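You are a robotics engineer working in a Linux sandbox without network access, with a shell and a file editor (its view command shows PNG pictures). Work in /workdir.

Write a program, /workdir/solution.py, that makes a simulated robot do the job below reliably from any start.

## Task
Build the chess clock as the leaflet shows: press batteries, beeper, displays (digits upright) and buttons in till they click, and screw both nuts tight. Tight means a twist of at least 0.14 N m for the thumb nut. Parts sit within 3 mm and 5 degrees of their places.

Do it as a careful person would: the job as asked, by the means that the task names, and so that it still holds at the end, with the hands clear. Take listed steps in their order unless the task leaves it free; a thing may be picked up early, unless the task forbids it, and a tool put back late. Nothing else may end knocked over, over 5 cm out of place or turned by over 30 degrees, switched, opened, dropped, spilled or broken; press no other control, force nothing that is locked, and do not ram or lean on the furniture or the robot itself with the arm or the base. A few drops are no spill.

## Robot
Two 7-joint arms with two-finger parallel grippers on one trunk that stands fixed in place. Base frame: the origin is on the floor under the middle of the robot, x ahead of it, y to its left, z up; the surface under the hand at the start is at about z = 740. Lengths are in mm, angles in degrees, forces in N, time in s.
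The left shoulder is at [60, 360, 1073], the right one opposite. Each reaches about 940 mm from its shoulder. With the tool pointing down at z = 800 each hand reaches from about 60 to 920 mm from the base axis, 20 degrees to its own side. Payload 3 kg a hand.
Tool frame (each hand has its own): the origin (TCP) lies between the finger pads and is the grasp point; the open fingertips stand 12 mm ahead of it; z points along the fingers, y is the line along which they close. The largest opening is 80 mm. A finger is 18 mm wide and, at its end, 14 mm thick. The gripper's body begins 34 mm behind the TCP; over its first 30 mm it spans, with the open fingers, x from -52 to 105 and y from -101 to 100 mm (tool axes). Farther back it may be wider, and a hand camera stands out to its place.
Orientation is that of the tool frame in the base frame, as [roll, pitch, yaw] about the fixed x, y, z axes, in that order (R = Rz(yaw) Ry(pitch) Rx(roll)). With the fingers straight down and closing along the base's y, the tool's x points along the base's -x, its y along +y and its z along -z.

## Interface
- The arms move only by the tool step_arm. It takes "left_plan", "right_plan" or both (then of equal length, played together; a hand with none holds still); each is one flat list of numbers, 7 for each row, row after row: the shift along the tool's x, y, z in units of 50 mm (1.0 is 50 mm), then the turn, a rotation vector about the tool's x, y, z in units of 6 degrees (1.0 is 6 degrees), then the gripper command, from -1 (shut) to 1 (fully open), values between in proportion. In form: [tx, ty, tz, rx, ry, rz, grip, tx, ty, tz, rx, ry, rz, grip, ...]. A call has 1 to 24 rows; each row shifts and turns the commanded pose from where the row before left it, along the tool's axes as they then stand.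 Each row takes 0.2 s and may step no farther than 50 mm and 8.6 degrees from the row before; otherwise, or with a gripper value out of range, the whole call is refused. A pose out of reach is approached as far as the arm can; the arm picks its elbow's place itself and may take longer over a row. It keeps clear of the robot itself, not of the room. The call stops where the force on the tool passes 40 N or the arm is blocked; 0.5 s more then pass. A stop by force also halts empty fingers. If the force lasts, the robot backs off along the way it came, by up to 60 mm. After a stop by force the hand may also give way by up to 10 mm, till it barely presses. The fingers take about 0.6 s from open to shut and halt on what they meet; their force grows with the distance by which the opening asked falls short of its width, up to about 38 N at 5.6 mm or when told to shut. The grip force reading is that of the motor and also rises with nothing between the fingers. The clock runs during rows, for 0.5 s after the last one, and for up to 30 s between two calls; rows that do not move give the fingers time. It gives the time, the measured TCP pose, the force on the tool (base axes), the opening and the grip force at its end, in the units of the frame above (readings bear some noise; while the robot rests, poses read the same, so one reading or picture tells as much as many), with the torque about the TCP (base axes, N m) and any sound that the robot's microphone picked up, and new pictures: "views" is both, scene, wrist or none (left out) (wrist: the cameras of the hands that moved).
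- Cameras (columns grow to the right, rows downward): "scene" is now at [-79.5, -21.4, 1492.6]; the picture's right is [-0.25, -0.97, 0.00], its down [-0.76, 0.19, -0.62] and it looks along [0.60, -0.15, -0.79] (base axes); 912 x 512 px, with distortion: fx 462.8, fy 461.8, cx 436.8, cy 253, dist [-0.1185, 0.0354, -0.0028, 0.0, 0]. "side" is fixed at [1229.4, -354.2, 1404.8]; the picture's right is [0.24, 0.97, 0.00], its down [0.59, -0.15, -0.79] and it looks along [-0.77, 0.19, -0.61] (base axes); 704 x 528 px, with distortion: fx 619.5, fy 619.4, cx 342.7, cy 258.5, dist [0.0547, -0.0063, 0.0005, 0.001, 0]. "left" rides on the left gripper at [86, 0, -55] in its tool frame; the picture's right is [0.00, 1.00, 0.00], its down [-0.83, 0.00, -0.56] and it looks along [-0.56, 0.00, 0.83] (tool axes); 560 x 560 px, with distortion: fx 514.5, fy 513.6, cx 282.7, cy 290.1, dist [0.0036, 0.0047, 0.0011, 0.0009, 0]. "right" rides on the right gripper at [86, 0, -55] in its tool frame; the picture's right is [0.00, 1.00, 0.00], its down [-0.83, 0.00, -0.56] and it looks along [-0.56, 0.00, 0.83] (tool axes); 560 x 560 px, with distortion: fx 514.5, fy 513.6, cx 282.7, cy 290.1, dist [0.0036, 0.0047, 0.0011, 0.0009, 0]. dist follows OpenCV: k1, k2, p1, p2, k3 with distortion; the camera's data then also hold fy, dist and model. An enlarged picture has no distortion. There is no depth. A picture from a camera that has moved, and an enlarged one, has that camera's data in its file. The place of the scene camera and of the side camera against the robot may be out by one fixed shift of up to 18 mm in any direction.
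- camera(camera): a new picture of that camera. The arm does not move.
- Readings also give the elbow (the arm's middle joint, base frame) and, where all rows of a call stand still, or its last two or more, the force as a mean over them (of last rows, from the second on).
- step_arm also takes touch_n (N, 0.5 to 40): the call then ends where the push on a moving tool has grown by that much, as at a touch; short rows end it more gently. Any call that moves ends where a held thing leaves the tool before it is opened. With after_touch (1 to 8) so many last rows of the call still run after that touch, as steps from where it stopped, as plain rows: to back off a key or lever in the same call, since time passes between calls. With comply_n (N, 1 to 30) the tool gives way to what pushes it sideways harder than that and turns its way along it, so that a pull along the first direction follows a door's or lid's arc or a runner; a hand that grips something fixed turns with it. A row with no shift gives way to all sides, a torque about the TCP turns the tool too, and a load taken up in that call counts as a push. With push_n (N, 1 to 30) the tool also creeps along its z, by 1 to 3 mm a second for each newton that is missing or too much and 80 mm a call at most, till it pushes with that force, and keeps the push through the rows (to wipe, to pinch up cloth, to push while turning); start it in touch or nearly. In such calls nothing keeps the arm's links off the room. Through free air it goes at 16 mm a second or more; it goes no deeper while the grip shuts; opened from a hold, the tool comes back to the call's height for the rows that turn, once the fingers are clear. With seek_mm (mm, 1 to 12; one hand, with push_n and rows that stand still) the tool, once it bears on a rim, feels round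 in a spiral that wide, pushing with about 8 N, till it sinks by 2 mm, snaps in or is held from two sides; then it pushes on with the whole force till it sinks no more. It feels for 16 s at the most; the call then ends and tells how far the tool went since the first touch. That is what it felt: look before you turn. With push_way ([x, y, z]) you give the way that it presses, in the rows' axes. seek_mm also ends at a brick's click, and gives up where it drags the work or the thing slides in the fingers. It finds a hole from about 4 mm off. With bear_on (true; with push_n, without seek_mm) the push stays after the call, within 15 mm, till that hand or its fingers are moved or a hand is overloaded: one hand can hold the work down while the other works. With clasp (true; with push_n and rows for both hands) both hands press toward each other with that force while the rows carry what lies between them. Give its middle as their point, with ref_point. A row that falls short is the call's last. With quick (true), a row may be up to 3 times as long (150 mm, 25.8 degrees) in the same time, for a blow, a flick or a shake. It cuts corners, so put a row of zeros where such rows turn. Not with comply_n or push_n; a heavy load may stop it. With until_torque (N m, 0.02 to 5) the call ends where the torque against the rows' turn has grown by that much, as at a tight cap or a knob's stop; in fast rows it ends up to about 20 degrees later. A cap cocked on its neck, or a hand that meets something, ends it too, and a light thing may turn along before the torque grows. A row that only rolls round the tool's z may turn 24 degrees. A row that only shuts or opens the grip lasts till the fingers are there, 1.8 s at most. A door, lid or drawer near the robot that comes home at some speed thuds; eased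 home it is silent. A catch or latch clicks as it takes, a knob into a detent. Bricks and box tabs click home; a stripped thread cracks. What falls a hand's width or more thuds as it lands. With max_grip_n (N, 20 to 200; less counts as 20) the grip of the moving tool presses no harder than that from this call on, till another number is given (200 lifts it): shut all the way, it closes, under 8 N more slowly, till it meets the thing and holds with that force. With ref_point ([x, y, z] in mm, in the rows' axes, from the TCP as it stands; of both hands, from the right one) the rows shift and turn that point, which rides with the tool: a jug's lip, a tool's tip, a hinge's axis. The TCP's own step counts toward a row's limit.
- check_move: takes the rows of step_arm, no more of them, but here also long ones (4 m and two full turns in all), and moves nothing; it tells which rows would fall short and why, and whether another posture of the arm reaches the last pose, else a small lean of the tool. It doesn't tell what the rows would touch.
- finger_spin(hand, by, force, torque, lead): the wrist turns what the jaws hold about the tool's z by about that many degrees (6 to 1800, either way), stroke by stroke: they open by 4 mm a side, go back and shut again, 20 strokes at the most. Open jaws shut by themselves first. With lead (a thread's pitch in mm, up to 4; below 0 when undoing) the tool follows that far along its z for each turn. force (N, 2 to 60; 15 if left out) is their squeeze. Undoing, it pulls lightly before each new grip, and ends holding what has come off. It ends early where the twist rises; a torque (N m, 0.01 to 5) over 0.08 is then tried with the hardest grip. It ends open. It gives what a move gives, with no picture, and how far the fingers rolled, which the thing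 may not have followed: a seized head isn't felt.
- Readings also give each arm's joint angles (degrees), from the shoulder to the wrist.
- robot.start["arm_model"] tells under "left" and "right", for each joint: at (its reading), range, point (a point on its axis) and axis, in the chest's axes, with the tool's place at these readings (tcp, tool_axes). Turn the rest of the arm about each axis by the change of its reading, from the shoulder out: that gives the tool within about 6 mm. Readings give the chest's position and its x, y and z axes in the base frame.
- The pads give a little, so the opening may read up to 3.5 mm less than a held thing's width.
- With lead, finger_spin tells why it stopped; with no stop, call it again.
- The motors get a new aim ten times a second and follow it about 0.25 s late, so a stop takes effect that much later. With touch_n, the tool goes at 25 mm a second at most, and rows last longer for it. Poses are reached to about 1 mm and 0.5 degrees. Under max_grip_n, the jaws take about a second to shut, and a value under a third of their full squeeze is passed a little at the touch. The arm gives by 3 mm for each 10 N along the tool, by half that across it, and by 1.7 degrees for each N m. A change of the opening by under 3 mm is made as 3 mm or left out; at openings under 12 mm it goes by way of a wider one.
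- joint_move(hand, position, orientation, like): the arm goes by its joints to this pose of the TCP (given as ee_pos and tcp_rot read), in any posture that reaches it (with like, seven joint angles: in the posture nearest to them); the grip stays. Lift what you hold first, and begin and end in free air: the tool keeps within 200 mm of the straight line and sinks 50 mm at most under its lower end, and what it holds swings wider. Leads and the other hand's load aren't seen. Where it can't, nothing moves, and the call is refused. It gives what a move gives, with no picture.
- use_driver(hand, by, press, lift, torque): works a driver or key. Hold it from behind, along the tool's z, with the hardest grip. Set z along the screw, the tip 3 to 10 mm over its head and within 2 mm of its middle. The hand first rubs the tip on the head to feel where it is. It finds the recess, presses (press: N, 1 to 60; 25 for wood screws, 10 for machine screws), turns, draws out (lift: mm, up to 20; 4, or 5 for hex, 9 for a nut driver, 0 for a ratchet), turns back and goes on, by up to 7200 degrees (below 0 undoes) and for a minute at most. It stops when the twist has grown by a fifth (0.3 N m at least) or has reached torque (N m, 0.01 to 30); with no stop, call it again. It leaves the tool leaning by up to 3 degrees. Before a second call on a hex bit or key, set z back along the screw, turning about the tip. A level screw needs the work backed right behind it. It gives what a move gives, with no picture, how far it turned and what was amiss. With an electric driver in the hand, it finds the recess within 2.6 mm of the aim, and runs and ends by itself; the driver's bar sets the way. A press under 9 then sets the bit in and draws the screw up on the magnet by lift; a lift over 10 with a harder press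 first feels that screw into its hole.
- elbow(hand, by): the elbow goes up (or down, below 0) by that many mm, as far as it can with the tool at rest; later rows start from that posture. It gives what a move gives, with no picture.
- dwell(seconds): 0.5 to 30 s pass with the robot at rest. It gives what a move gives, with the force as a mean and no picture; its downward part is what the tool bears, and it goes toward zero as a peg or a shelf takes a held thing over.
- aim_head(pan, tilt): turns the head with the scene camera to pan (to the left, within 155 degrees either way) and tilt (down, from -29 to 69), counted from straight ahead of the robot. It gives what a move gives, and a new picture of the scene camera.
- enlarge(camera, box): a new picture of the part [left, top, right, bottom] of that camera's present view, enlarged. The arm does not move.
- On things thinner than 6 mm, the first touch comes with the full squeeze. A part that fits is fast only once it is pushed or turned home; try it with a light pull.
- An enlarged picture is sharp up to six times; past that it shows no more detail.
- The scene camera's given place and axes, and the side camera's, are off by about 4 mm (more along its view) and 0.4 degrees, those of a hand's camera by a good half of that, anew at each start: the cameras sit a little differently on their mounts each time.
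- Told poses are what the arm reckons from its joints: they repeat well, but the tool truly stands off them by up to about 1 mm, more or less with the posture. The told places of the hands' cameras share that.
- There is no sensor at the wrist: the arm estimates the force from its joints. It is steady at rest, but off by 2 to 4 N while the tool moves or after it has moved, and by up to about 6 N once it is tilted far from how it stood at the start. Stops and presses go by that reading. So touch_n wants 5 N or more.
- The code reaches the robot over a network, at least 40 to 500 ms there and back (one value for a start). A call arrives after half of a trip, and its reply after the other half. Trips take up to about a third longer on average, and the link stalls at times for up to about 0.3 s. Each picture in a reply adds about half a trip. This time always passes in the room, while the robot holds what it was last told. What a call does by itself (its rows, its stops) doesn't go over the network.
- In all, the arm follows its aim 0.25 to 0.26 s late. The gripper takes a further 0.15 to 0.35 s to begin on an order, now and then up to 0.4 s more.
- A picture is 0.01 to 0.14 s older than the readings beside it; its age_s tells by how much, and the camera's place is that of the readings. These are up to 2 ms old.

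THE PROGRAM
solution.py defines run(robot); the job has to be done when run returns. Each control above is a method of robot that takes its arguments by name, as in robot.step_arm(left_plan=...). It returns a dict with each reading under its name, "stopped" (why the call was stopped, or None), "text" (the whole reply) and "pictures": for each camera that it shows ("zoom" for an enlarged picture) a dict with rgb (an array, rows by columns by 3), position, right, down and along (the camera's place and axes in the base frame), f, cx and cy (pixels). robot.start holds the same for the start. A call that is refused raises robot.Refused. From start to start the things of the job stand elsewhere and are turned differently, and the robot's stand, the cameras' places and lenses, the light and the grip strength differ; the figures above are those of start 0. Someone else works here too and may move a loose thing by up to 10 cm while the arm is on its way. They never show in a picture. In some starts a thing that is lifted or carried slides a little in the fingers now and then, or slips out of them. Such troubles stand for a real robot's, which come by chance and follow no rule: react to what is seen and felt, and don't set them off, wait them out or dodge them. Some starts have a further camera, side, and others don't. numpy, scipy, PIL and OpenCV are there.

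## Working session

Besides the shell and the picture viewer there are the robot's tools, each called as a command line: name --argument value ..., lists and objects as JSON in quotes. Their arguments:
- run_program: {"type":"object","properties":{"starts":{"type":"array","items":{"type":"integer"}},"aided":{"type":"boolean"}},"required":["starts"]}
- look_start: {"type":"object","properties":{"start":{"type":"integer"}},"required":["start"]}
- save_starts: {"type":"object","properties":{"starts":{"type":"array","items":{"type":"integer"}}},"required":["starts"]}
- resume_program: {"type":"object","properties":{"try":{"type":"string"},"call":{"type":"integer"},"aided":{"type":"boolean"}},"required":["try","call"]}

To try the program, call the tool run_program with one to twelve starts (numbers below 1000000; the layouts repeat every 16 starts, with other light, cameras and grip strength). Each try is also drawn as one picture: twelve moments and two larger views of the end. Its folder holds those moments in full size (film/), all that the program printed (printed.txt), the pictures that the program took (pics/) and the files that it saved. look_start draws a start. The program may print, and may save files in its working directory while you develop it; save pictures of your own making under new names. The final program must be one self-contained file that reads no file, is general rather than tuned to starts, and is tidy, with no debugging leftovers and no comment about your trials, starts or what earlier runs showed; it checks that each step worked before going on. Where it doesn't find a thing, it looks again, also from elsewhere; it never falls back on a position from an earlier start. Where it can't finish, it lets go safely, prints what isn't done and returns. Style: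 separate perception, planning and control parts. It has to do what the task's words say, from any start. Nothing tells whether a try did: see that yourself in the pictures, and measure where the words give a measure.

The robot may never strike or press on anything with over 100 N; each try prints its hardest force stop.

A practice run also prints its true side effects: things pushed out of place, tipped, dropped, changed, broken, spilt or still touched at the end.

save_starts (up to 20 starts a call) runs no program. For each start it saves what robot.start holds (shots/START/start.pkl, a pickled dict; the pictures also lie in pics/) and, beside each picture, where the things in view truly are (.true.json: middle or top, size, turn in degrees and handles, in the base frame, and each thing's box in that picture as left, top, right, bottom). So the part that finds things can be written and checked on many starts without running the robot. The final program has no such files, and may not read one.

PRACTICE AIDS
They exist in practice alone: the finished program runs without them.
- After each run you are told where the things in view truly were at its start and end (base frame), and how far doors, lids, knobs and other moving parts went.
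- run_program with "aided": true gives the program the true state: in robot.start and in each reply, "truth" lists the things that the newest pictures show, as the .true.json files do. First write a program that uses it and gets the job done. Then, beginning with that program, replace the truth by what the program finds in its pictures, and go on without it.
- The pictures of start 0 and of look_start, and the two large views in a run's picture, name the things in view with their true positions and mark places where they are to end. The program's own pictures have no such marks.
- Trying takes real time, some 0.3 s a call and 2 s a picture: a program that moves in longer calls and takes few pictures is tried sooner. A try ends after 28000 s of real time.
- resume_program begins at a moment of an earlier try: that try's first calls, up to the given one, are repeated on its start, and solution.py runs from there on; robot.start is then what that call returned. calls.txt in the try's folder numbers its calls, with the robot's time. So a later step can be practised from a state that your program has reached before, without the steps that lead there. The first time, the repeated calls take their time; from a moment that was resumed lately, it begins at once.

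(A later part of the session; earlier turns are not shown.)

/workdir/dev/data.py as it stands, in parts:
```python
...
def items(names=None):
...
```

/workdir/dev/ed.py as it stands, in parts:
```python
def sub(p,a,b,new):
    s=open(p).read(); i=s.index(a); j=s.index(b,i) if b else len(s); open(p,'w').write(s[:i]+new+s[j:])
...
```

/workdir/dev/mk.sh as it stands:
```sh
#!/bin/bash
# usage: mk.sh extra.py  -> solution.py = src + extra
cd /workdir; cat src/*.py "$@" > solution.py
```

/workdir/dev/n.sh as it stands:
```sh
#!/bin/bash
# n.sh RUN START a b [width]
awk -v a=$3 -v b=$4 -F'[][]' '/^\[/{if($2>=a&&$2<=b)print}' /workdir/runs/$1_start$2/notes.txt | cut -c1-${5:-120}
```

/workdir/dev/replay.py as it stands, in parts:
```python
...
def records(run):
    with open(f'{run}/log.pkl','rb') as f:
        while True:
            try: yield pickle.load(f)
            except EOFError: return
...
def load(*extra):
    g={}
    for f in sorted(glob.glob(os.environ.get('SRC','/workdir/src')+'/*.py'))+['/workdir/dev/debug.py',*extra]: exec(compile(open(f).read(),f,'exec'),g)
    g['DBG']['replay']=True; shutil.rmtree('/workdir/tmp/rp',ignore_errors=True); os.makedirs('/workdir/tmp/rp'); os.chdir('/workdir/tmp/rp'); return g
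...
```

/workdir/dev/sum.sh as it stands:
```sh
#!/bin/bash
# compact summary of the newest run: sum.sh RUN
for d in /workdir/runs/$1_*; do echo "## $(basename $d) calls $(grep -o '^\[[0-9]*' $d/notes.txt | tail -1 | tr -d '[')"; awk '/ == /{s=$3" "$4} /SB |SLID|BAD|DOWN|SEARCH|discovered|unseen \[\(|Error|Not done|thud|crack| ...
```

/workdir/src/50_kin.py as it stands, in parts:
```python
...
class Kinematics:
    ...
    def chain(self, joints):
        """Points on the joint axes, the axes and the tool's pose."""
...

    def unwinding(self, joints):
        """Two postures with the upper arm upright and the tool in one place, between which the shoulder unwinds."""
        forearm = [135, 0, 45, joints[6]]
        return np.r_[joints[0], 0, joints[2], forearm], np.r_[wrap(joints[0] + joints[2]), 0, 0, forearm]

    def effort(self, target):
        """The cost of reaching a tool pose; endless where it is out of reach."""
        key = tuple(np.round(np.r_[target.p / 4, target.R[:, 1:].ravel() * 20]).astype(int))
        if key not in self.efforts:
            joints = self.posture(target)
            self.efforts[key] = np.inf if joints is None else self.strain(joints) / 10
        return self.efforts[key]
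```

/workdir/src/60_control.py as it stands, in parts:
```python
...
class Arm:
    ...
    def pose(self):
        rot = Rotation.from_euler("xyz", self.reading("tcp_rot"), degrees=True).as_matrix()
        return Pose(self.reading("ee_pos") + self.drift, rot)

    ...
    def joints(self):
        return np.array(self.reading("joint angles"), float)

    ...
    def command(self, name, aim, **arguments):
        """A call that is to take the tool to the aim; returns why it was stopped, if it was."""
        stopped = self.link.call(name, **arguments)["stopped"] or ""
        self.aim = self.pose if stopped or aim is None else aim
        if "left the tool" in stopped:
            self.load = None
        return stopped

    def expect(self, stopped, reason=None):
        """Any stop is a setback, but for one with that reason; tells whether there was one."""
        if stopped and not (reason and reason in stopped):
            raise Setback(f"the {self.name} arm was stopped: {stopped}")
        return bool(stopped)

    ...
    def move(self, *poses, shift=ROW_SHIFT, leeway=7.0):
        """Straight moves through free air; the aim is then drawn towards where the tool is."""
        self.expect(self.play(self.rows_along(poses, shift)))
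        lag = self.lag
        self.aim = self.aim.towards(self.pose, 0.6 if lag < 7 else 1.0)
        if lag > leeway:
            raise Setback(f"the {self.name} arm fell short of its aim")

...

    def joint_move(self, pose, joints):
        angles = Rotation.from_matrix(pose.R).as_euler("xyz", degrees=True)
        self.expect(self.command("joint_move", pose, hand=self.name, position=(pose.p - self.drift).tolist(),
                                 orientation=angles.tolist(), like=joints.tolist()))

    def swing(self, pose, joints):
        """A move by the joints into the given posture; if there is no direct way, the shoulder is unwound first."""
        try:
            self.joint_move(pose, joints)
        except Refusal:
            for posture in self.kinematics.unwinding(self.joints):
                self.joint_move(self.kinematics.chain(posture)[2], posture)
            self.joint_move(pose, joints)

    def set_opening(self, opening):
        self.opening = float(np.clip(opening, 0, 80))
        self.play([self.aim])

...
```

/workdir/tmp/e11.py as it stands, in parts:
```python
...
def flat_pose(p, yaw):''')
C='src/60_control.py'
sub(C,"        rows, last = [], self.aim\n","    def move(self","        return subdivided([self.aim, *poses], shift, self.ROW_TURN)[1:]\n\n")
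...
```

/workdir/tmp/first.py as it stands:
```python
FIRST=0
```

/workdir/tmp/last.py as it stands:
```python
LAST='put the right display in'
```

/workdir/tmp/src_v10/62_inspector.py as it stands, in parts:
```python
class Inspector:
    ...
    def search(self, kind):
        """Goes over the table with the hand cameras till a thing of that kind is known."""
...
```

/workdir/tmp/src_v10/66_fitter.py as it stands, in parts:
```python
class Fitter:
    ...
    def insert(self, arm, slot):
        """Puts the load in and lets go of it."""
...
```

```bash
cd /workdir && python - <<'E'
import sys; sys.path.insert(0,'dev')
from replay import records
import numpy as np
for n,name,k,r in records('runs/054_start2000'):
    if 195<=n<=236:
        if isinstance(r,str): print(n,name,{a:(np.round(b).tolist() if not isinstance(b,str) else b) for a,b in k.items()},r)
        elif name in('joint_move',): print(n,name,np.round(k['like']).tolist(),'->',r['left_joint angles'],r['left_ee_pos'],r['time_s'],r['text'][:200].replace('\n',' | '))
        else: print(n,name,r['left_joint angles'],r['left_ee_pos'],r['left_elbow'])
E
```

```text
195 step_arm [23.9, 7.2, 1.8, 160.9, 44.6, -5.9, -48.1] [451.0, 256.3, 840.4] [170.0, 309.1, 1376.1]
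196 step_arm [-1.4, 11.5, 30.1, 160.8, 53.2, -15.3, -40.8] [444.7, 253.3, 833.3] [193.9, 322.1, 1367.8]
197 step_arm [-32.8, 12.1, 63.9, 145.6, 117.8, -20.7, -107.7] [444.8, 253.4, 883.7] [186.1, 353.0, 1373.8]
198 joint_move [-28.0, -5.0, 50.0, 167.0, 18.0, -2.0, -10.0] -> [-27.8, -5.4, 50.0, 167.1, 19.2, -2.8, -10.5] [444.6, 253.9, 882.9] 370.3 time_s: 370.3 | left_ee_pos: [444.6, 253.9, 882.9] | left_tcp_rot: [177.7, 19.5, 165.6] | left_contact_force: [0.3, 0.7, 0.9] | left_wrist_torque: [0.11, -0.01, 0.04] | left_grip_width: 79.9 | left_grasp_force: 0
199 step_arm [-127.6, -10.8, 140.5, 165.3, -18.5, -14.0, 19.3] [444.8, 253.3, 832.8] [175.8, 294.9, 1371.0]Traceback (most recent call last):
  File "<stdin>", line 8, in <module>
KeyError: 'left_joint angles'
```

```bash
cd /workdir && python - <<'E'
import sys; sys.path.insert(0,'dev')
from replay import records
import numpy as np
for n,name,k,r in records('runs/054_start2000'):
    if 192<=n<=236:
        if isinstance(r,str): print(n,name,{a:(np.round(b).tolist() if not isinstance(b,str) else b) for a,b in k.items()},r)
        elif name in('joint_move',): print(n,name,np.round(k['like']).tolist(),'->',r['left_joint angles'],r['left_ee_pos'],r['time_s'])
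        elif 'left_ee_pos' in r: print(n,name,[a for a in k if 'plan' in a],r['left_joint angles'],r['left_ee_pos'],r['left_elbow'])
E
```

```text
193 step_arm ['left_plan'] [23.7, 9.1, -14.8, 130.0, 0.6, 59.2, -179.5] [519.7, 291.4, 914.7] [186.0, 327.9, 1373.3]
195 step_arm ['left_plan'] [23.9, 7.2, 1.8, 160.9, 44.6, -5.9, -48.1] [451.0, 256.3, 840.4] [170.0, 309.1, 1376.1]
196 step_arm ['left_plan'] [-1.4, 11.5, 30.1, 160.8, 53.2, -15.3, -40.8] [444.7, 253.3, 833.3] [193.9, 322.1, 1367.8]
197 step_arm ['left_plan'] [-32.8, 12.1, 63.9, 145.6, 117.8, -20.7, -107.7] [444.8, 253.4, 883.7] [186.1, 353.0, 1373.8]
198 joint_move [-28.0, -5.0, 50.0, 167.0, 18.0, -2.0, -10.0] -> [-27.8, -5.4, 50.0, 167.1, 19.2, -2.8, -10.5] [444.6, 253.9, 882.9] 370.3
199 step_arm ['left_plan'] [-127.6, -10.8, 140.5, 165.3, -18.5, -14.0, 19.3] [444.8, 253.3, 832.8] [175.8, 294.9, 1371.0]
201 step_arm ['left_plan'] [-136.7, -19.2, 148.3, 161.6, -23.8, -19.2, 24.8] [453.7, 253.5, 803.2] [213.1, 274.9, 1348.1]
202 step_arm ['left_plan'] [-134.9, -21.6, 145.4, 160.3, -29.3, -20.5, 30.1] [455.8, 253.7, 797.1] [220.1, 265.9, 1341.9]
203 step_arm ['left_plan'] [-135.6, -22.9, 146.1, 159.6, -29.5, -21.3, 30.5] [458.0, 253.7, 792.5] [224.9, 262.8, 1337.1]
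204 step_arm ['left_plan'] [-137.5, -28.5, 148.3, 156.7, -29.6, -24.1, 32.1] [465.3, 252.6, 771.4] [246.0, 248.0, 1317.1]
205 step_arm ['left_plan'] [-137.4, -28.5, 148.2, 156.7, -29.6, -24.2, 32.1] [465.2, 252.6, 771.6] [246.0, 248.0, 1317.1]
206 step_arm ['left_plan'] [-134.0, -21.1, 144.5, 160.6, -29.8, -20.4, 30.5] [454.7, 253.7, 799.4] [216.9, 265.8, 1343.0]
207 step_arm ['left_plan'] [-137.8, -24.9, 163.3, 159.1, 6.0, -32.7, -0.7] [478.6, 205.3, 807.8] [227.9, 240.0, 1326.2]
208 step_arm ['left_plan'] [-141.5, -21.7, 162.0, 152.5, -4.3, -16.8, -6.6] [512.4, 200.5, 813.6] [223.8, 262.0, 1338.0]
209 step_arm ['left_plan'] [-120.4, -7.7, 138.9, 155.1, -11.5, -4.7, -2.5] [513.1, 201.1, 887.8] [159.0, 297.8, 1378.0]
210 joint_move {'hand': 'left', 'position': [632.0, -124.0, 882.0], 'orientation': [180.0, 12.0, 90.0], 'like': [36.0, 45.0, 3.0, 82.0, 10.0, 46.0, -58.0]} joint_move was refused: it found no way there; nothing moved
211 joint_move [-120.0, 0.0, 139.0, 135.0, 0.0, 45.0, -2.0] -> [-118.7, 0.3, 137.1, 135.1, -0.3, 45.3, -2.6] [533.4, 202.3, 969.7] 389.3
212 joint_move [18.0, 0.0, 0.0, 135.0, 0.0, 45.0, -2.0] -> [-118.5, 0.3, 136.9, 135.2, -0.3, 45.1, -2.6] [533.5, 202.4, 969.3] 393.9
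213 joint_move {'hand': 'left', 'position': [632.0, -124.0, 882.0], 'orientation': [180.0, 12.0, 90.0], 'like': [36.0, 45.0, 3.0, 82.0, 10.0, 46.0, -58.0]} joint_move was refused: it found no way there; nothing moved
214 dwell [] [-118.5, 0.3, 136.9, 135.2, -0.3, 45.1, -2.6] [533.5, 202.4, 969.3] [138.0, 335.0, 1389.0]
215 step_arm ['left_plan'] [-112.6, -46.0, 138.4, 78.1, 43.5, 63.6, -72.6] [633.0, -123.4, 968.8] [214.1, 131.8, 1248.0]
216 step_arm ['left_plan'] [-112.6, -42.7, 137.6, 75.9, 40.5, 67.5, -70.3] [632.9, -123.4, 1019.6] [211.0, 141.9, 1263.9]
217 joint_move {'hand': 'left', 'position': [632.0, -124.0, 1019.0], 'orientation': [180.0, 12.0, 90.0], 'like': [37.0, 36.0, 2.0, 77.0, 9.0, 60.0, -56.0]} joint_move was refused: it found no way there; nothing moved
218 joint_move [-113.0, 0.0, 138.0, 135.0, 0.0, 45.0, -70.0] -> [-103.9, 0.4, 128.9, 135.3, -0.4, 44.9, -69.9] [512.6, 149.9, 969.1] 404.5
219 joint_move [25.0, 0.0, 0.0, 135.0, 0.0, 45.0, -70.0] -> [-103.8, 0.5, 128.8, 135.3, -0.5, 45.0, -69.8] [512.2, 149.6, 969.1] 409.1
220 joint_move {'hand': 'left', 'position': [632.0, -124.0, 1019.0], 'orientation': [180.0, 12.0, 90.0], 'like': [37.0, 36.0, 2.0, 77.0, 9.0, 60.0, -56.0]} joint_move was refused: it found no way there; nothing moved
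221 dwell [] [-103.8, 0.5, 128.8, 135.3, -0.5, 45.0, -69.8] [512.2, 149.6, 969.0] [134.1, 328.0, 1389.2]
222 step_arm ['left_plan'] [-89.8, -3.4, 127.7, 134.4, 19.9, 37.5, -67.4] [468.6, 22.6, 969.2] [125.1, 291.0, 1386.1]
223 step_arm ['left_plan'] [-95.3, 4.0, 133.1, 132.2, 9.5, 43.5, -59.3] [468.5, 22.7, 1018.9] [122.9, 332.0, 1392.1]
224 joint_move {'hand': 'left', 'position': [469.0, 23.0, 1019.0], 'orientation': [180.0, 12.0, 90.0], 'like': [36.0, -2.0, 2.0, 132.0, 14.0, 44.0, -62.0]} joint_move was refused: it found no way there; nothing moved
225 joint_move [-95.0, 0.0, 133.0, 135.0, 0.0, 45.0, -59.0] -> [-93.8, 0.4, 131.6, 135.4, -0.5, 44.8, -59.0] [454.2, 54.5, 968.5] 416.7
226 joint_move [38.0, 0.0, 0.0, 135.0, 0.0, 45.0, -59.0] -> [-93.7, 0.4, 131.5, 135.4, -0.4, 44.8, -59.1] [454.2, 54.2, 968.5] 421.1
227 joint_move [36.0, -2.0, 2.0, 132.0, 14.0, 44.0, -62.0] -> [-127.3, 2.6, 164.8, 131.7, 12.5, 44.5, -61.1] [468.7, 22.6, 1019.0] 425.8
228 step_arm ['left_plan'] [-101.7, -27.5, 143.5, 131.1, 56.7, 29.3, -95.0] [468.4, 22.4, 821.6] [150.0, 168.9, 1323.0]
230 step_arm ['left_plan'] [-100.8, -32.3, 143.1, 129.4, 63.9, 29.8, -99.7] [469.2, 23.7, 797.3] [151.0, 148.0, 1305.0]
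231 step_arm ['left_plan'] [-99.4, -39.6, 142.4, 126.4, 73.5, 31.5, -105.8] [470.1, 22.6, 762.2] [150.9, 119.8, 1274.9]
232 step_arm ['left_plan'] [-99.4, -39.6, 142.4, 126.4, 73.5, 31.5, -105.8] [470.1, 22.6, 762.2] [150.9, 119.8, 1274.9]
233 step_arm ['left_plan'] [-97.1, -36.1, 139.2, 128.6, 70.1, 32.3, -103.8] [469.9, 27.6, 786.2] [143.0, 132.0, 1291.1]
234 step_arm ['left_plan'] [-75.7, -35.2, 54.4, 150.4, 34.2, 56.9, -47.0] [428.4, 500.7, 999.8] [89.9, 204.9, 1359.2]
235 step_arm ['left_plan'] [-74.6, -39.3, 49.3, 146.2, 32.1, 65.5, -46.9] [428.6, 501.8, 1049.8] [78.0, 190.0, 1352.1]
236 joint_move [-20.0, -25.0, -1.0, 148.0, -0.0, 57.0, -20.0] -> [-19.3, -25.4, -1.6, 147.9, -0.8, 57.5, -20.4] [429.1, 501.5, 1050.0] 446.1
```

```bash
cd /workdir && cat > tmp/jm.py <<'E'
import sys,glob,os; sys.path.insert(0,'dev')
from replay import records
import numpy as np
rows=[]
for run in sorted(glob.glob('runs/0[45]*')):
    if not os.path.exists(run+'/log.pkl'): continue
    J={}
    for n,name,k,r in records(run):
        if name=='joint_move':
            h=k['hand']; like=np.array(k['like'])
            after=None if isinstance(r,str) else np.array(r[h+'_joint angles'])
            if not isinstance(r,str) and r['stopped']: pass
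            else: rows.append((run[5:],n,h,J[h].copy(),like,after))
        if not isinstance(r,str):
            for h in('left','right'):
                if h+'_joint angles' in r: J[h]=np.array(r[h+'_joint angles'])
print(len(rows))
ok=[r for r in rows if r[5] is not None and np.abs(r[5]-r[4]).max()<15]
print('ok',len(ok),'max change per joint',np.max([np.abs(r[4]-r[3]) for r in ok],0).round())
print('largest j1 changes ok')
for r in sorted(ok,key=lambda r:-abs(r[4]-r[3])[0])[:10]: print(r[0],r[1],r[2],r[3].round().tolist(),r[4].round().tolist())
print('not ok')
for r in rows:
    if not (r[5] is not None and np.abs(r[5]-r[4]).max()<15): print(r[0],r[1],r[2],r[3].round().astype(int).tolist(),r[4].round().astype(int).tolist(),None if r[5] is None else r[5].round().astype(int).tolist())
E
python tmp/jm.py | cut -c1-200 | head -90
```

```text
861
ok 836 max change per joint [177.  79. 180.  59. 117.  57. 101.]
largest j1 changes ok
054_start148 352 left [-45.0, -45.0, 99.0, 160.0, 76.0, 21.0, 6.0] [132.0, 34.0, -81.0, 162.0, 64.0, 12.0, 12.0]
054_start153 620 left [-144.0, 41.0, 128.0, 146.0, -34.0, 67.0, 7.0] [-20.0, -25.0, -1.0, 148.0, -0.0, 57.0, -20.0]
053_start2000 255 left [-143.0, 43.0, 128.0, 146.0, -36.0, 68.0, 8.0] [-20.0, -25.0, -1.0, 148.0, -0.0, 57.0, -20.0]
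051_start144 509 left [-138.0, 45.0, 124.0, 145.0, -39.0, 70.0, 10.0] [-20.0, -25.0, -1.0, 148.0, -0.0, 57.0, -20.0]
054_start153 475 right [-148.0, 34.0, 120.0, 138.0, -32.0, 64.0, -8.0] [-31.0, -17.0, -2.0, 140.0, -1.0, 57.0, -32.0]
054_start157 496 right [-148.0, 35.0, 120.0, 138.0, -33.0, 65.0, -7.0] [-31.0, -17.0, -2.0, 140.0, -1.0, 57.0, -33.0]
054_start153 366 right [-148.0, 35.0, 120.0, 138.0, -34.0, 65.0, -7.0] [-31.0, -17.0, -2.0, 140.0, -1.0, 57.0, -32.0]
054_start149 348 right [-147.0, 35.0, 120.0, 138.0, -33.0, 65.0, -7.0] [-31.0, -17.0, -2.0, 140.0, -1.0, 57.0, -33.0]
049_start122 446 right [-147.0, 36.0, 120.0, 139.0, -34.0, 66.0, -6.0] [-31.0, -17.0, -2.0, 140.0, -1.0, 57.0, -33.0]
054_start2000 504 right [-147.0, 35.0, 120.0, 138.0, -34.0, 66.0, -7.0] [-31.0, -17.0, -2.0, 140.0, -1.0, 57.0, -33.0]
not ok
040_start1032 48 left [-12, 1, 34, 136, -3, 44, -53] [20, 1, 1, 136, -2, 44, -54] [-12, 1, 34, 136, -3, 44, -53]
047_start75 639 right [27, -1, -34, 154, -1, 26, -66] [-6, -1, 0, 154, 0, 27, -66] [27, -1, -34, 154, -1, 27, -66]
047_start88 48 left [-14, 1, 34, 137, -2, 43, -56] [19, 1, 1, 136, -1, 43, -56] [-14, 1, 34, 136, -2, 44, -56]
049_start126 305 left [1, -3, 32, 141, 3, 42, -60] [31, -3, 2, 141, 0, 42, -58] [16, -3, 18, 141, 2, 42, -59]
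050_start132 899 right [-12, 59, 57, 101, -12, 19, -61] [32, 38, 5, 96, 66, 35, -107] None
050_start136 74 left [-13, 1, 33, 137, 0, 43, -58] [19, 1, 1, 137, 0, 42, -58] [-13, 1, 33, 137, 0, 42, -58]
051_start138 253 left [-18, 0, 32, 137, 17, 46, -104] [13, 0, 1, 137, 16, 47, -104] [-18, 0, 32, 137, 17, 47, -104]
051_start147 1052 left [-9, 0, 36, 136, -1, 43, -48] [25, 0, 1, 137, 0, 43, -48] [-9, 0, 36, 136, -1, 43, -48]
053_start2000 216 left [-121, -8, 139, 155, -13, -5, -1] [36, 45, 3, 82, 10, 46, -59] None
053_start2000 220 left [-103, -58, 120, 78, 62, 70, -79] [36, 40, 3, 82, 10, 51, -58] None
053_start2000 225 left [-120, -7, 161, 123, -5, 53, -209] [-29, 29, 78, 119, -38, 71, -202] None
053_start2000 230 left [-107, -46, 127, 74, 48, 73, -73] [37, 35, 2, 76, 9, 62, -56] None
053_start2000 239 left [-109, -44, 128, 69, 45, 78, -70] [37, 34, 2, 70, 9, 69, -55] None
053_start2000 248 left [-112, -44, 127, 60, 45, 85, -68] [37, 34, 2, 62, 8, 77, -53] None
054_start150 826 right [72, 2, -55, 146, 3, 33, 92] [16, 1, 1, 146, 0, 33, 94] [35, 1, -18, 146, 1, 33, 94]
054_start155 350 left [-20, 0, 46, 137, -7, 44, -94] [25, 0, 2, 137, -7, 43, -95] [-20, 0, 46, 136, -7, 44, -94]
054_start2000 210 left [-120, -8, 139, 155, -12, -5, -2] [36, 45, 3, 82, 10, 46, -58] None
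054_start2000 212 left [-119, 0, 137, 135, 0, 45, -3] [18, 0, 0, 135, 0, 45, -2] [-118, 0, 137, 135, 0, 45, -3]
054_start2000 213 left [-118, 0, 137, 135, 0, 45, -3] [36, 45, 3, 82, 10, 46, -58] None
054_start2000 217 left [-113, -43, 138, 76, 40, 68, -70] [37, 36, 2, 77, 9, 60, -56] None
054_start2000 219 left [-104, 0, 129, 135, 0, 45, -70] [25, 0, 0, 135, 0, 45, -70] [-104, 0, 129, 135, 0, 45, -70]
054_start2000 220 left [-104, 0, 129, 135, 0, 45, -70] [37, 36, 2, 77, 9, 60, -56] None
054_start2000 224 left [-95, 4, 133, 132, 10, 44, -59] [36, -2, 2, 132, 14, 44, -62] None
054_start2000 226 left [-94, 0, 132, 135, 0, 45, -59] [38, 0, 0, 135, 0, 45, -59] [-94, 0, 132, 135, 0, 45, -59]
054_start2000 227 left [-94, 0, 132, 135, 0, 45, -59] [36, -2, 2, 132, 14, 44, -62] [-127, 3, 165, 132, 12, 44, -61]
```

```bash
cd /workdir && cat >> tmp/jm.py <<'E'
import pickle
g={}
for f in sorted(glob.glob('src/*.py')): exec(compile(open(f).read(),f,'exec'),g)
S=pickle.load(open(sorted(glob.glob('shots/*/start.pkl'))[0],'rb'))
chest=g['Pose'](S["chest position"], np.array(S["chest axes"], float).T)
K={h:g['Kinematics'](S['arm_model'][h],chest) for h in('left','right')}
def dev(h,a,b):
    P=np.array([K[h].chain(a+(b-a)*s)[2].p for s in np.linspace(0,1,21)])
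    d=P[-1]-P[0]; L=max(d@d,1e-6); t=np.clip((P-P[0])@d/L,0,1)
    E=np.array([K[h].chain(a+(b-a)*s)[0][3] for s in np.linspace(0,1,21)])
    return round(np.linalg.norm(P-P[0]-t[:,None]*d,axis=1).max()), round(min(P[0,2],P[-1,2])-P[:,2].min()), round(np.abs(E[:,1]).min())
D=np.array([dev(r[2],r[3],r[4]) for r in ok]); print('OK dev max',D.max(0),np.percentile(D,99,axis=0),'min elbow y',D[:,2].min())
for r in rows:
    if r[5] is None: print('REF',r[0],r[1],dev(r[2],r[3],r[4]))
E
python tmp/jm.py | grep -E "^(OK|REF)"
```

```text
OK dev max [240 203 415] [165.95 157.65 360.65] min elbow y 104
REF 050_start132 899 (80, 75, 215)
REF 053_start2000 216 (238, 0, 190)
REF 053_start2000 220 (568, 0, 93)
REF 053_start2000 225 (117, 0, 272)
REF 053_start2000 230 (477, 0, 129)
REF 053_start2000 239 (459, 0, 141)
REF 053_start2000 248 (467, 0, 149)
REF 054_start2000 210 (238, 0, 190)
REF 054_start2000 213 (188, 0, 190)
REF 054_start2000 217 (474, 0, 142)
REF 054_start2000 220 (132, 0, 208)
REF 054_start2000 224 (27, 27, 309)
```

```bash
cd /workdir && python - <<'E'
import sys; sys.path.insert(0,'dev')
from ed import *
sub('src/50_kin.py','    def unwinding(self','    def effort(self','')
sub('src/60_control.py','    def joint_move(self','    def set_opening(self','''    def swing(self, pose, joints):
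        """A move by the joints into the given posture; where the robot finds no way for it, a straight one."""
        angles = Rotation.from_matrix(pose.R).as_euler("xyz", degrees=True)
        try:
            self.expect(self.command("joint_move", pose, hand=self.name, position=(pose.p - self.drift).tolist(),
                                     orientation=angles.tolist(), like=joints.tolist()))
        except Refusal:
            self.move(pose, shift=20)

''')
E
diff -r src tmp/src_v10
```

```text
diff -r src/54_planner.py tmp/src_v10/54_planner.py
293,294c293,294
<             cost = np.linalg.norm(pose.p - tool.p) / 60 + self.hazard(arm.aim.p, pose.p)
<             options.append(Choice(cost - 10 * seen + 20 * max(0.4 - seen, 0), pose=pose))
---
>             cost = np.linalg.norm(pose.p - tool.p) / 60 - 10 * seen + self.hazard(arm.aim.p, pose.p)
>             options.append(Choice(cost, pose=pose))
diff -r src/60_control.py tmp/src_v10/60_control.py
10,13d9
< class Refusal(Setback):
<     """The robot has refused a call, and nothing has moved."""
< 
< 
26c22
<             raise Refusal(f"{name} was refused: {refusal}") from None
---
>             raise Setback(f"{name} was refused: {refusal}") from None
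137c133
<         """A move by the joints into the given posture; where the robot finds no way for it, a straight one."""
---
>         """A move by the joints into the given posture."""
139,143c135,136
<         try:
<             self.expect(self.command("joint_move", pose, hand=self.name, position=(pose.p - self.drift).tolist(),
<                                      orientation=angles.tolist(), like=joints.tolist()))
<         except Refusal:
<             self.move(pose, shift=20)
---
>         self.expect(self.command("joint_move", pose, hand=self.name, position=(pose.p - self.drift).tolist(),
>                                  orientation=angles.tolist(), like=joints.tolist()))
```

```bash
cd /workdir && dev/mk.sh dev/debug.py tmp/first.py tmp/last.py
```

```text
(no output)
```

run_program --starts '[2000]' --aided true

```text
start 2000: the program ran to its end; ended at 474 s after 264 calls; force stops 0; side effects: none; picture: runs/055_start2000/film.png
truly, at the start (base frame, mm): clock case middle [690.0, -85.0, 764.0], turned 90.0 degrees; circuit board middle [441.0, 133.0, 755.0], turned 103.0 degrees; rocker bar middle [522.0, -280.0, 760.0], turned -90.0 degrees; clock cover middle [676.0, -288.0, 754.0], turned -74.0 degrees; white plunger middle [454.0, -529.0, 758.0], turned -108.0 degrees; black plunger middle [568.0, -211.0, 758.0], turned 171.0 degrees; battery middle [553.0, -32.0, 747.0], turned 137.0 degrees; battery middle [554.0, -147.0, 747.0], turned -3.0 degrees; beeper middle [495.0, -6.0, 747.0], turned 149.0 degrees; clock display middle [470.0, 251.0, 757.0], turned 166.0 degrees; clock display middle [586.0, 266.0, 758.0], turned 41.0 degrees; push button middle [511.0, -112.0, 746.0], turned -17.0 degrees; push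 button middle [397.0, -384.0, 746.0], turned -87.0 degrees; push button middle [443.0, -345.0, 754.0], turned -89.0 degrees; push button middle [613.0, -414.0, 746.0], turned 67.0 degrees; thumb nut middle [419.0, -121.0, 747.0], turned 83.0 degrees
truly, at the end (base frame, mm): clock case middle [690.0, -85.0, 764.0], turned 90.0 degrees; circuit board middle [704.0, -85.0, 770.0], turned 90.0 degrees; rocker bar middle [522.0, -280.0, 760.0], turned -90.0 degrees; clock cover middle [676.0, -288.0, 754.0], turned -74.0 degrees; white plunger middle [454.0, -529.0, 758.0], turned -108.0 degrees; black plunger middle [568.0, -211.0, 758.0], turned 171.0 degrees; battery middle [704.0, -125.0, 755.0], turned 89.0 degrees; battery middle [704.0, -45.0, 755.0], turned 89.0 degrees; beeper middle [704.0, -85.0, 753.0], turned 147.0 degrees; clock display middle [692.0, -127.0, 773.0], turned 90.0 degrees; clock display middle [692.0, -43.0, 773.0], turned 90.0 degrees; push button middle [511.0, -112.0, 746.0], turned -17.0 degrees; push button middle [397.0, -384.0, 746.0], turned -87.0 degrees; push button middle [443.0, -345.0, 754.0], turned -89.0 degrees; push button middle [613.0, -414.0, 746.0], turned 67.0 degrees; thumb nut middle [419.0, -121.0, 747.0], turned 83.0 degrees
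The chess clock is built.
```

```bash
cd /workdir; dev/sum.sh 055 200; dev/n.sh 055 2000 190 260 200
```

```text
## 055_start2000 calls 262
  board : [170]  held board [-0.2, -0.2, 2.3, -0.1, 3.5, 0.0] sup0.63 SLID
  left display: [209]  SB joint_move was refused: it found no way there; nothing moved
[194]  measured display [470.4, 249.6, 758.1] tilt7.9 d [1.4, -0.5, 2.1] sup [0.75, 0.71]
[197]  swing [-34.2, 12.6, 65.5, 145.9, 116.5, -21.1, -106.4] [-28.9, -5.6, 51.1, 167.0, 18.1, -2.6, -9.4]
[200]  close [-1.1, 1.3, -0.3, -0.0, 0.0, 0.1] sup0.69
[205]  grip left display 22.8 at [2.8, 0.0, 21.3] err [-0.1, 0.1, 0.0, 0.2, 0.3, -0.1]
[209]  swing [-99.5, -68.9, 113.2, 78.2, 75.5, 71.7, -83.3] [36.6, 44.6, 3.0, 82.5, 9.8, 46.1, -58.3]
[209]  SB joint_move was refused: it found no way there; nothing moved
[213]  held display [-0.2, 0.3, 0.2, 0.1, -0.1, -0.3] sup0.72 
[214]  clock [0.8, 0.3, 0.0, 0.4] sup [0.73]
[216]  held display [0.2, 0.5, -0.3, 0.2, -0.2, -0.1] sup0.70 
[217]  clock [0.1, -0.1, -0.1, 0.0] sup [0.72, 0.52]
[217]  frame [-0.2, 0.9, 0.6, -0.1, -0.1, -0.2]
[221]   feel 6 True [-1.2, -0.3, 3.0] F [0.2, 0.4, 1.1] w 22.8
[223]   feel 6 True [-0.2, -0.6, 2.0] F [1.2, 0.3, 0.7] w 22.8
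[224]   feel 12 True [-0.3, -0.7, 1.9] F [1.1, 0.4, 1.0] w 22.8
[225]    ! step_arm snap stopped in row 13 (left hand): the force on the tool changed by as much as was asked; the commanded pose now l
[225]   feel 20 True [-0.3, -0.7, 0.6] F [0.8, 0.0, -1.6] w 22.8
[227] == right display
[227]  pick display left 17 [591.2, 268.4, 754.5]
[229]  swing [-103.5, -58.4, 94.8, 109.0, 55.4, 82.9, -165.7] [8.6, 15.3, 0.4, 113.1, -0.5, 60.2, -129.9]
[236]  measured display [585.3, 265.3, 758.1] tilt6.8 d [0.7, 0.4, 1.8] sup [0.74, 0.66]
[239]  close [0.4, 0.0, -0.2, 0.0, 0.0, -0.0] sup0.69
[244]  grip left display 23.0 at [8.6, 0.0, 24.0] err [0.3, -0.2, -0.3, 0.1, -0.1, -0.1]
[248]  held display [0.9, 0.2, -0.2, 0.1, 0.5, -0.2] sup0.72 
[249]  clock [-1.0, -0.2, 0.3, -0.3] sup [0.58]
[251]  held display [0.8, 0.2, -0.1, 0.1, 0.5, -0.2] sup0.74 
[252]  clock [0.4, -0.6, -0.8, -0.0] sup [0.58, 0.48]
[252]  frame [-0.3, -0.5, 0.6, -0.0, -0.0, -0.0]
[256]   feel 6 True [-0.3, -0.6, 1.8] F [0.3, 0.4, 2.5] w 23.0
[257]   feel 12 True [-0.4, -0.9, 1.5] F [0.7, 0.1, 1.6] w 23.0
[258]    ! step_arm snap stopped in row 13 (left hand): the force on the tool changed by as much as was asked; the commanded pose now l
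[258]   feel 20 True [-0.7, -1.1, 0.1] F [-0.1, 1.0, 2.7] w 23.0
```

```bash
cd /workdir && cat > tmp/drops.py <<'E'
import sys,glob,os,re; sys.path.insert(0,'dev')
from replay import records
import numpy as np
for run in sorted(glob.glob('runs/049*')+glob.glob('runs/050*')+glob.glob('runs/054*')):
    if not os.path.exists(run+'/log.pkl'): continue
    notes=open(run+'/notes.txt').read().split('\n'); P={}
    for n,name,k,r in records(run):
        if isinstance(r,str): continue
        if r.get('stopped') and 'left the tool' in r['stopped']:
            h='left' if '(left' in r['stopped'] else 'right'
            prev=[l for l in notes if re.match(r'\[(\d+)\]',l) and int(re.match(r'\[(\d+)\]',l).group(1))<n and re.search('grip |handover|held |clock |across|frame|feel',l)]
            gi=max(i for i,l in enumerate(prev) if 'grip ' in l)
            print(run[5:],n,prev[gi].split()[3],'z',round(r[h+'_ee_pos'][2]-740),'xy',np.round(r[h+'_ee_pos'][:2]).astype(int).tolist(),r.get('heard') or '','| after',' '.join(l.split()[1] for l in prev[gi+1:]),'| high grip' if 'across' in prev[gi-1] else '',f"+{n-int(prev[gi][1:prev[gi].index(']')])}", 'FAILED' if 'Not done' in notes[-2] else '')
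E
python tmp/drops.py
```

```text
049_start119 71 button z 77 xy [644, -4]  | after   +2 FAILED
049_start119 1014 nut z 56 xy [626, -209]  | after   +2 FAILED
049_start120 247 battery z 79 xy [557, 51]  | after   +2 
049_start120 337 board z 60 xy [604, 401]  | after   +1 
049_start125 536 button z 64 xy [604, -148]  | after handover  +2 
049_start126 1192 nut z 48 xy [636, -46]  | after   +1 
050_start130 1424 black z 69 xy [714, -118]  | after   +1 
050_start131 157 battery z 75 xy [609, 94]  | after   +2 FAILED
050_start133 108 battery z 45 xy [519, 349]  | after   +1 FAILED
050_start137 959 nut z 51 xy [522, -239]  | after   +2 FAILED
054_start148 210 display z 86 xy [706, 11]  | after   +2 FAILED
054_start148 420 button z 57 xy [677, -459]  | after handover  +2 FAILED
054_start148 900 nut z 46 xy [464, -102]  | after   +1 FAILED
054_start148 1067 nut z 142 xy [527, -40] thud | after  | high grip +6 FAILED
054_start151 126 case z 56 xy [676, 6]  | after   +1 
054_start151 437 button z 143 xy [621, -101]  | after  | high grip +4 
054_start151 585 button z 181 xy [674, -46] thud | after  | high grip +9 
054_start152 754 nut z 54 xy [680, -270]  | after   +2 
054_start153 184 board z 56 xy [760, 145]  | after   +1 
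054_start153 360 button z 143 xy [561, -99] thud | after  | high grip +5 
054_start154 158 board z 138 xy [711, 113] thud | after   +2 
054_start154 293 button z 78 xy [559, 0]  | after handover  +3 
054_start155 183 board z 49 xy [740, 103]  | after   +1 
054_start155 483 button z 75 xy [621, 121]  | after handover  +3 
054_start156 110 battery z 45 xy [694, 59]  | after held clock held clock frame  +10 
054_start2000 500 button z 129 xy [602, 6] thud | after handover  +5 
054_start2000 886 nut z 51 xy [418, -123]  | after   +2 
054_start2008 491 button z 44 xy [554, -322]  | after   +1 
```

```bash
cd /workdir && dev/mk.sh && cp solution.py tmp/final_v11.py && rm -rf tmp/src_v11 && cp -r src tmp/src_v11 && python dev/unused.py; head -20 solution.py; grep -nE "open\(|pickle|truth|debug|TODO|start [0-9]|trial|print\(|sleep" solution.py; awk 'length>120' solution.py | wc -l; python -m pyflakes solution.py 2>&1 | head
```

```text
long calibrate 36
local strike left_open
local strike left_open
name left_open
name left_open
"""Builds the chess clock of the leaflet with a two-armed robot.

Lengths are in mm, angles in degrees, forces in N.  The file has five parts: geometry,
shapes (what the parts look like), perception, planning and control; the job itself is
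at the end.
"""

import contextlib
import copy
import functools
import itertools

import cv2
import numpy as np
from scipy.spatial.transform import Rotation


# ======================================================================================
# Geometry
# ======================================================================================
2829:                print(f"Setback: {setback}.")
2846:        print("Not done: " + "; ".join(undone) + "." if undone else "The chess clock is built.")
0
python3.13: No module named pyflakes
```

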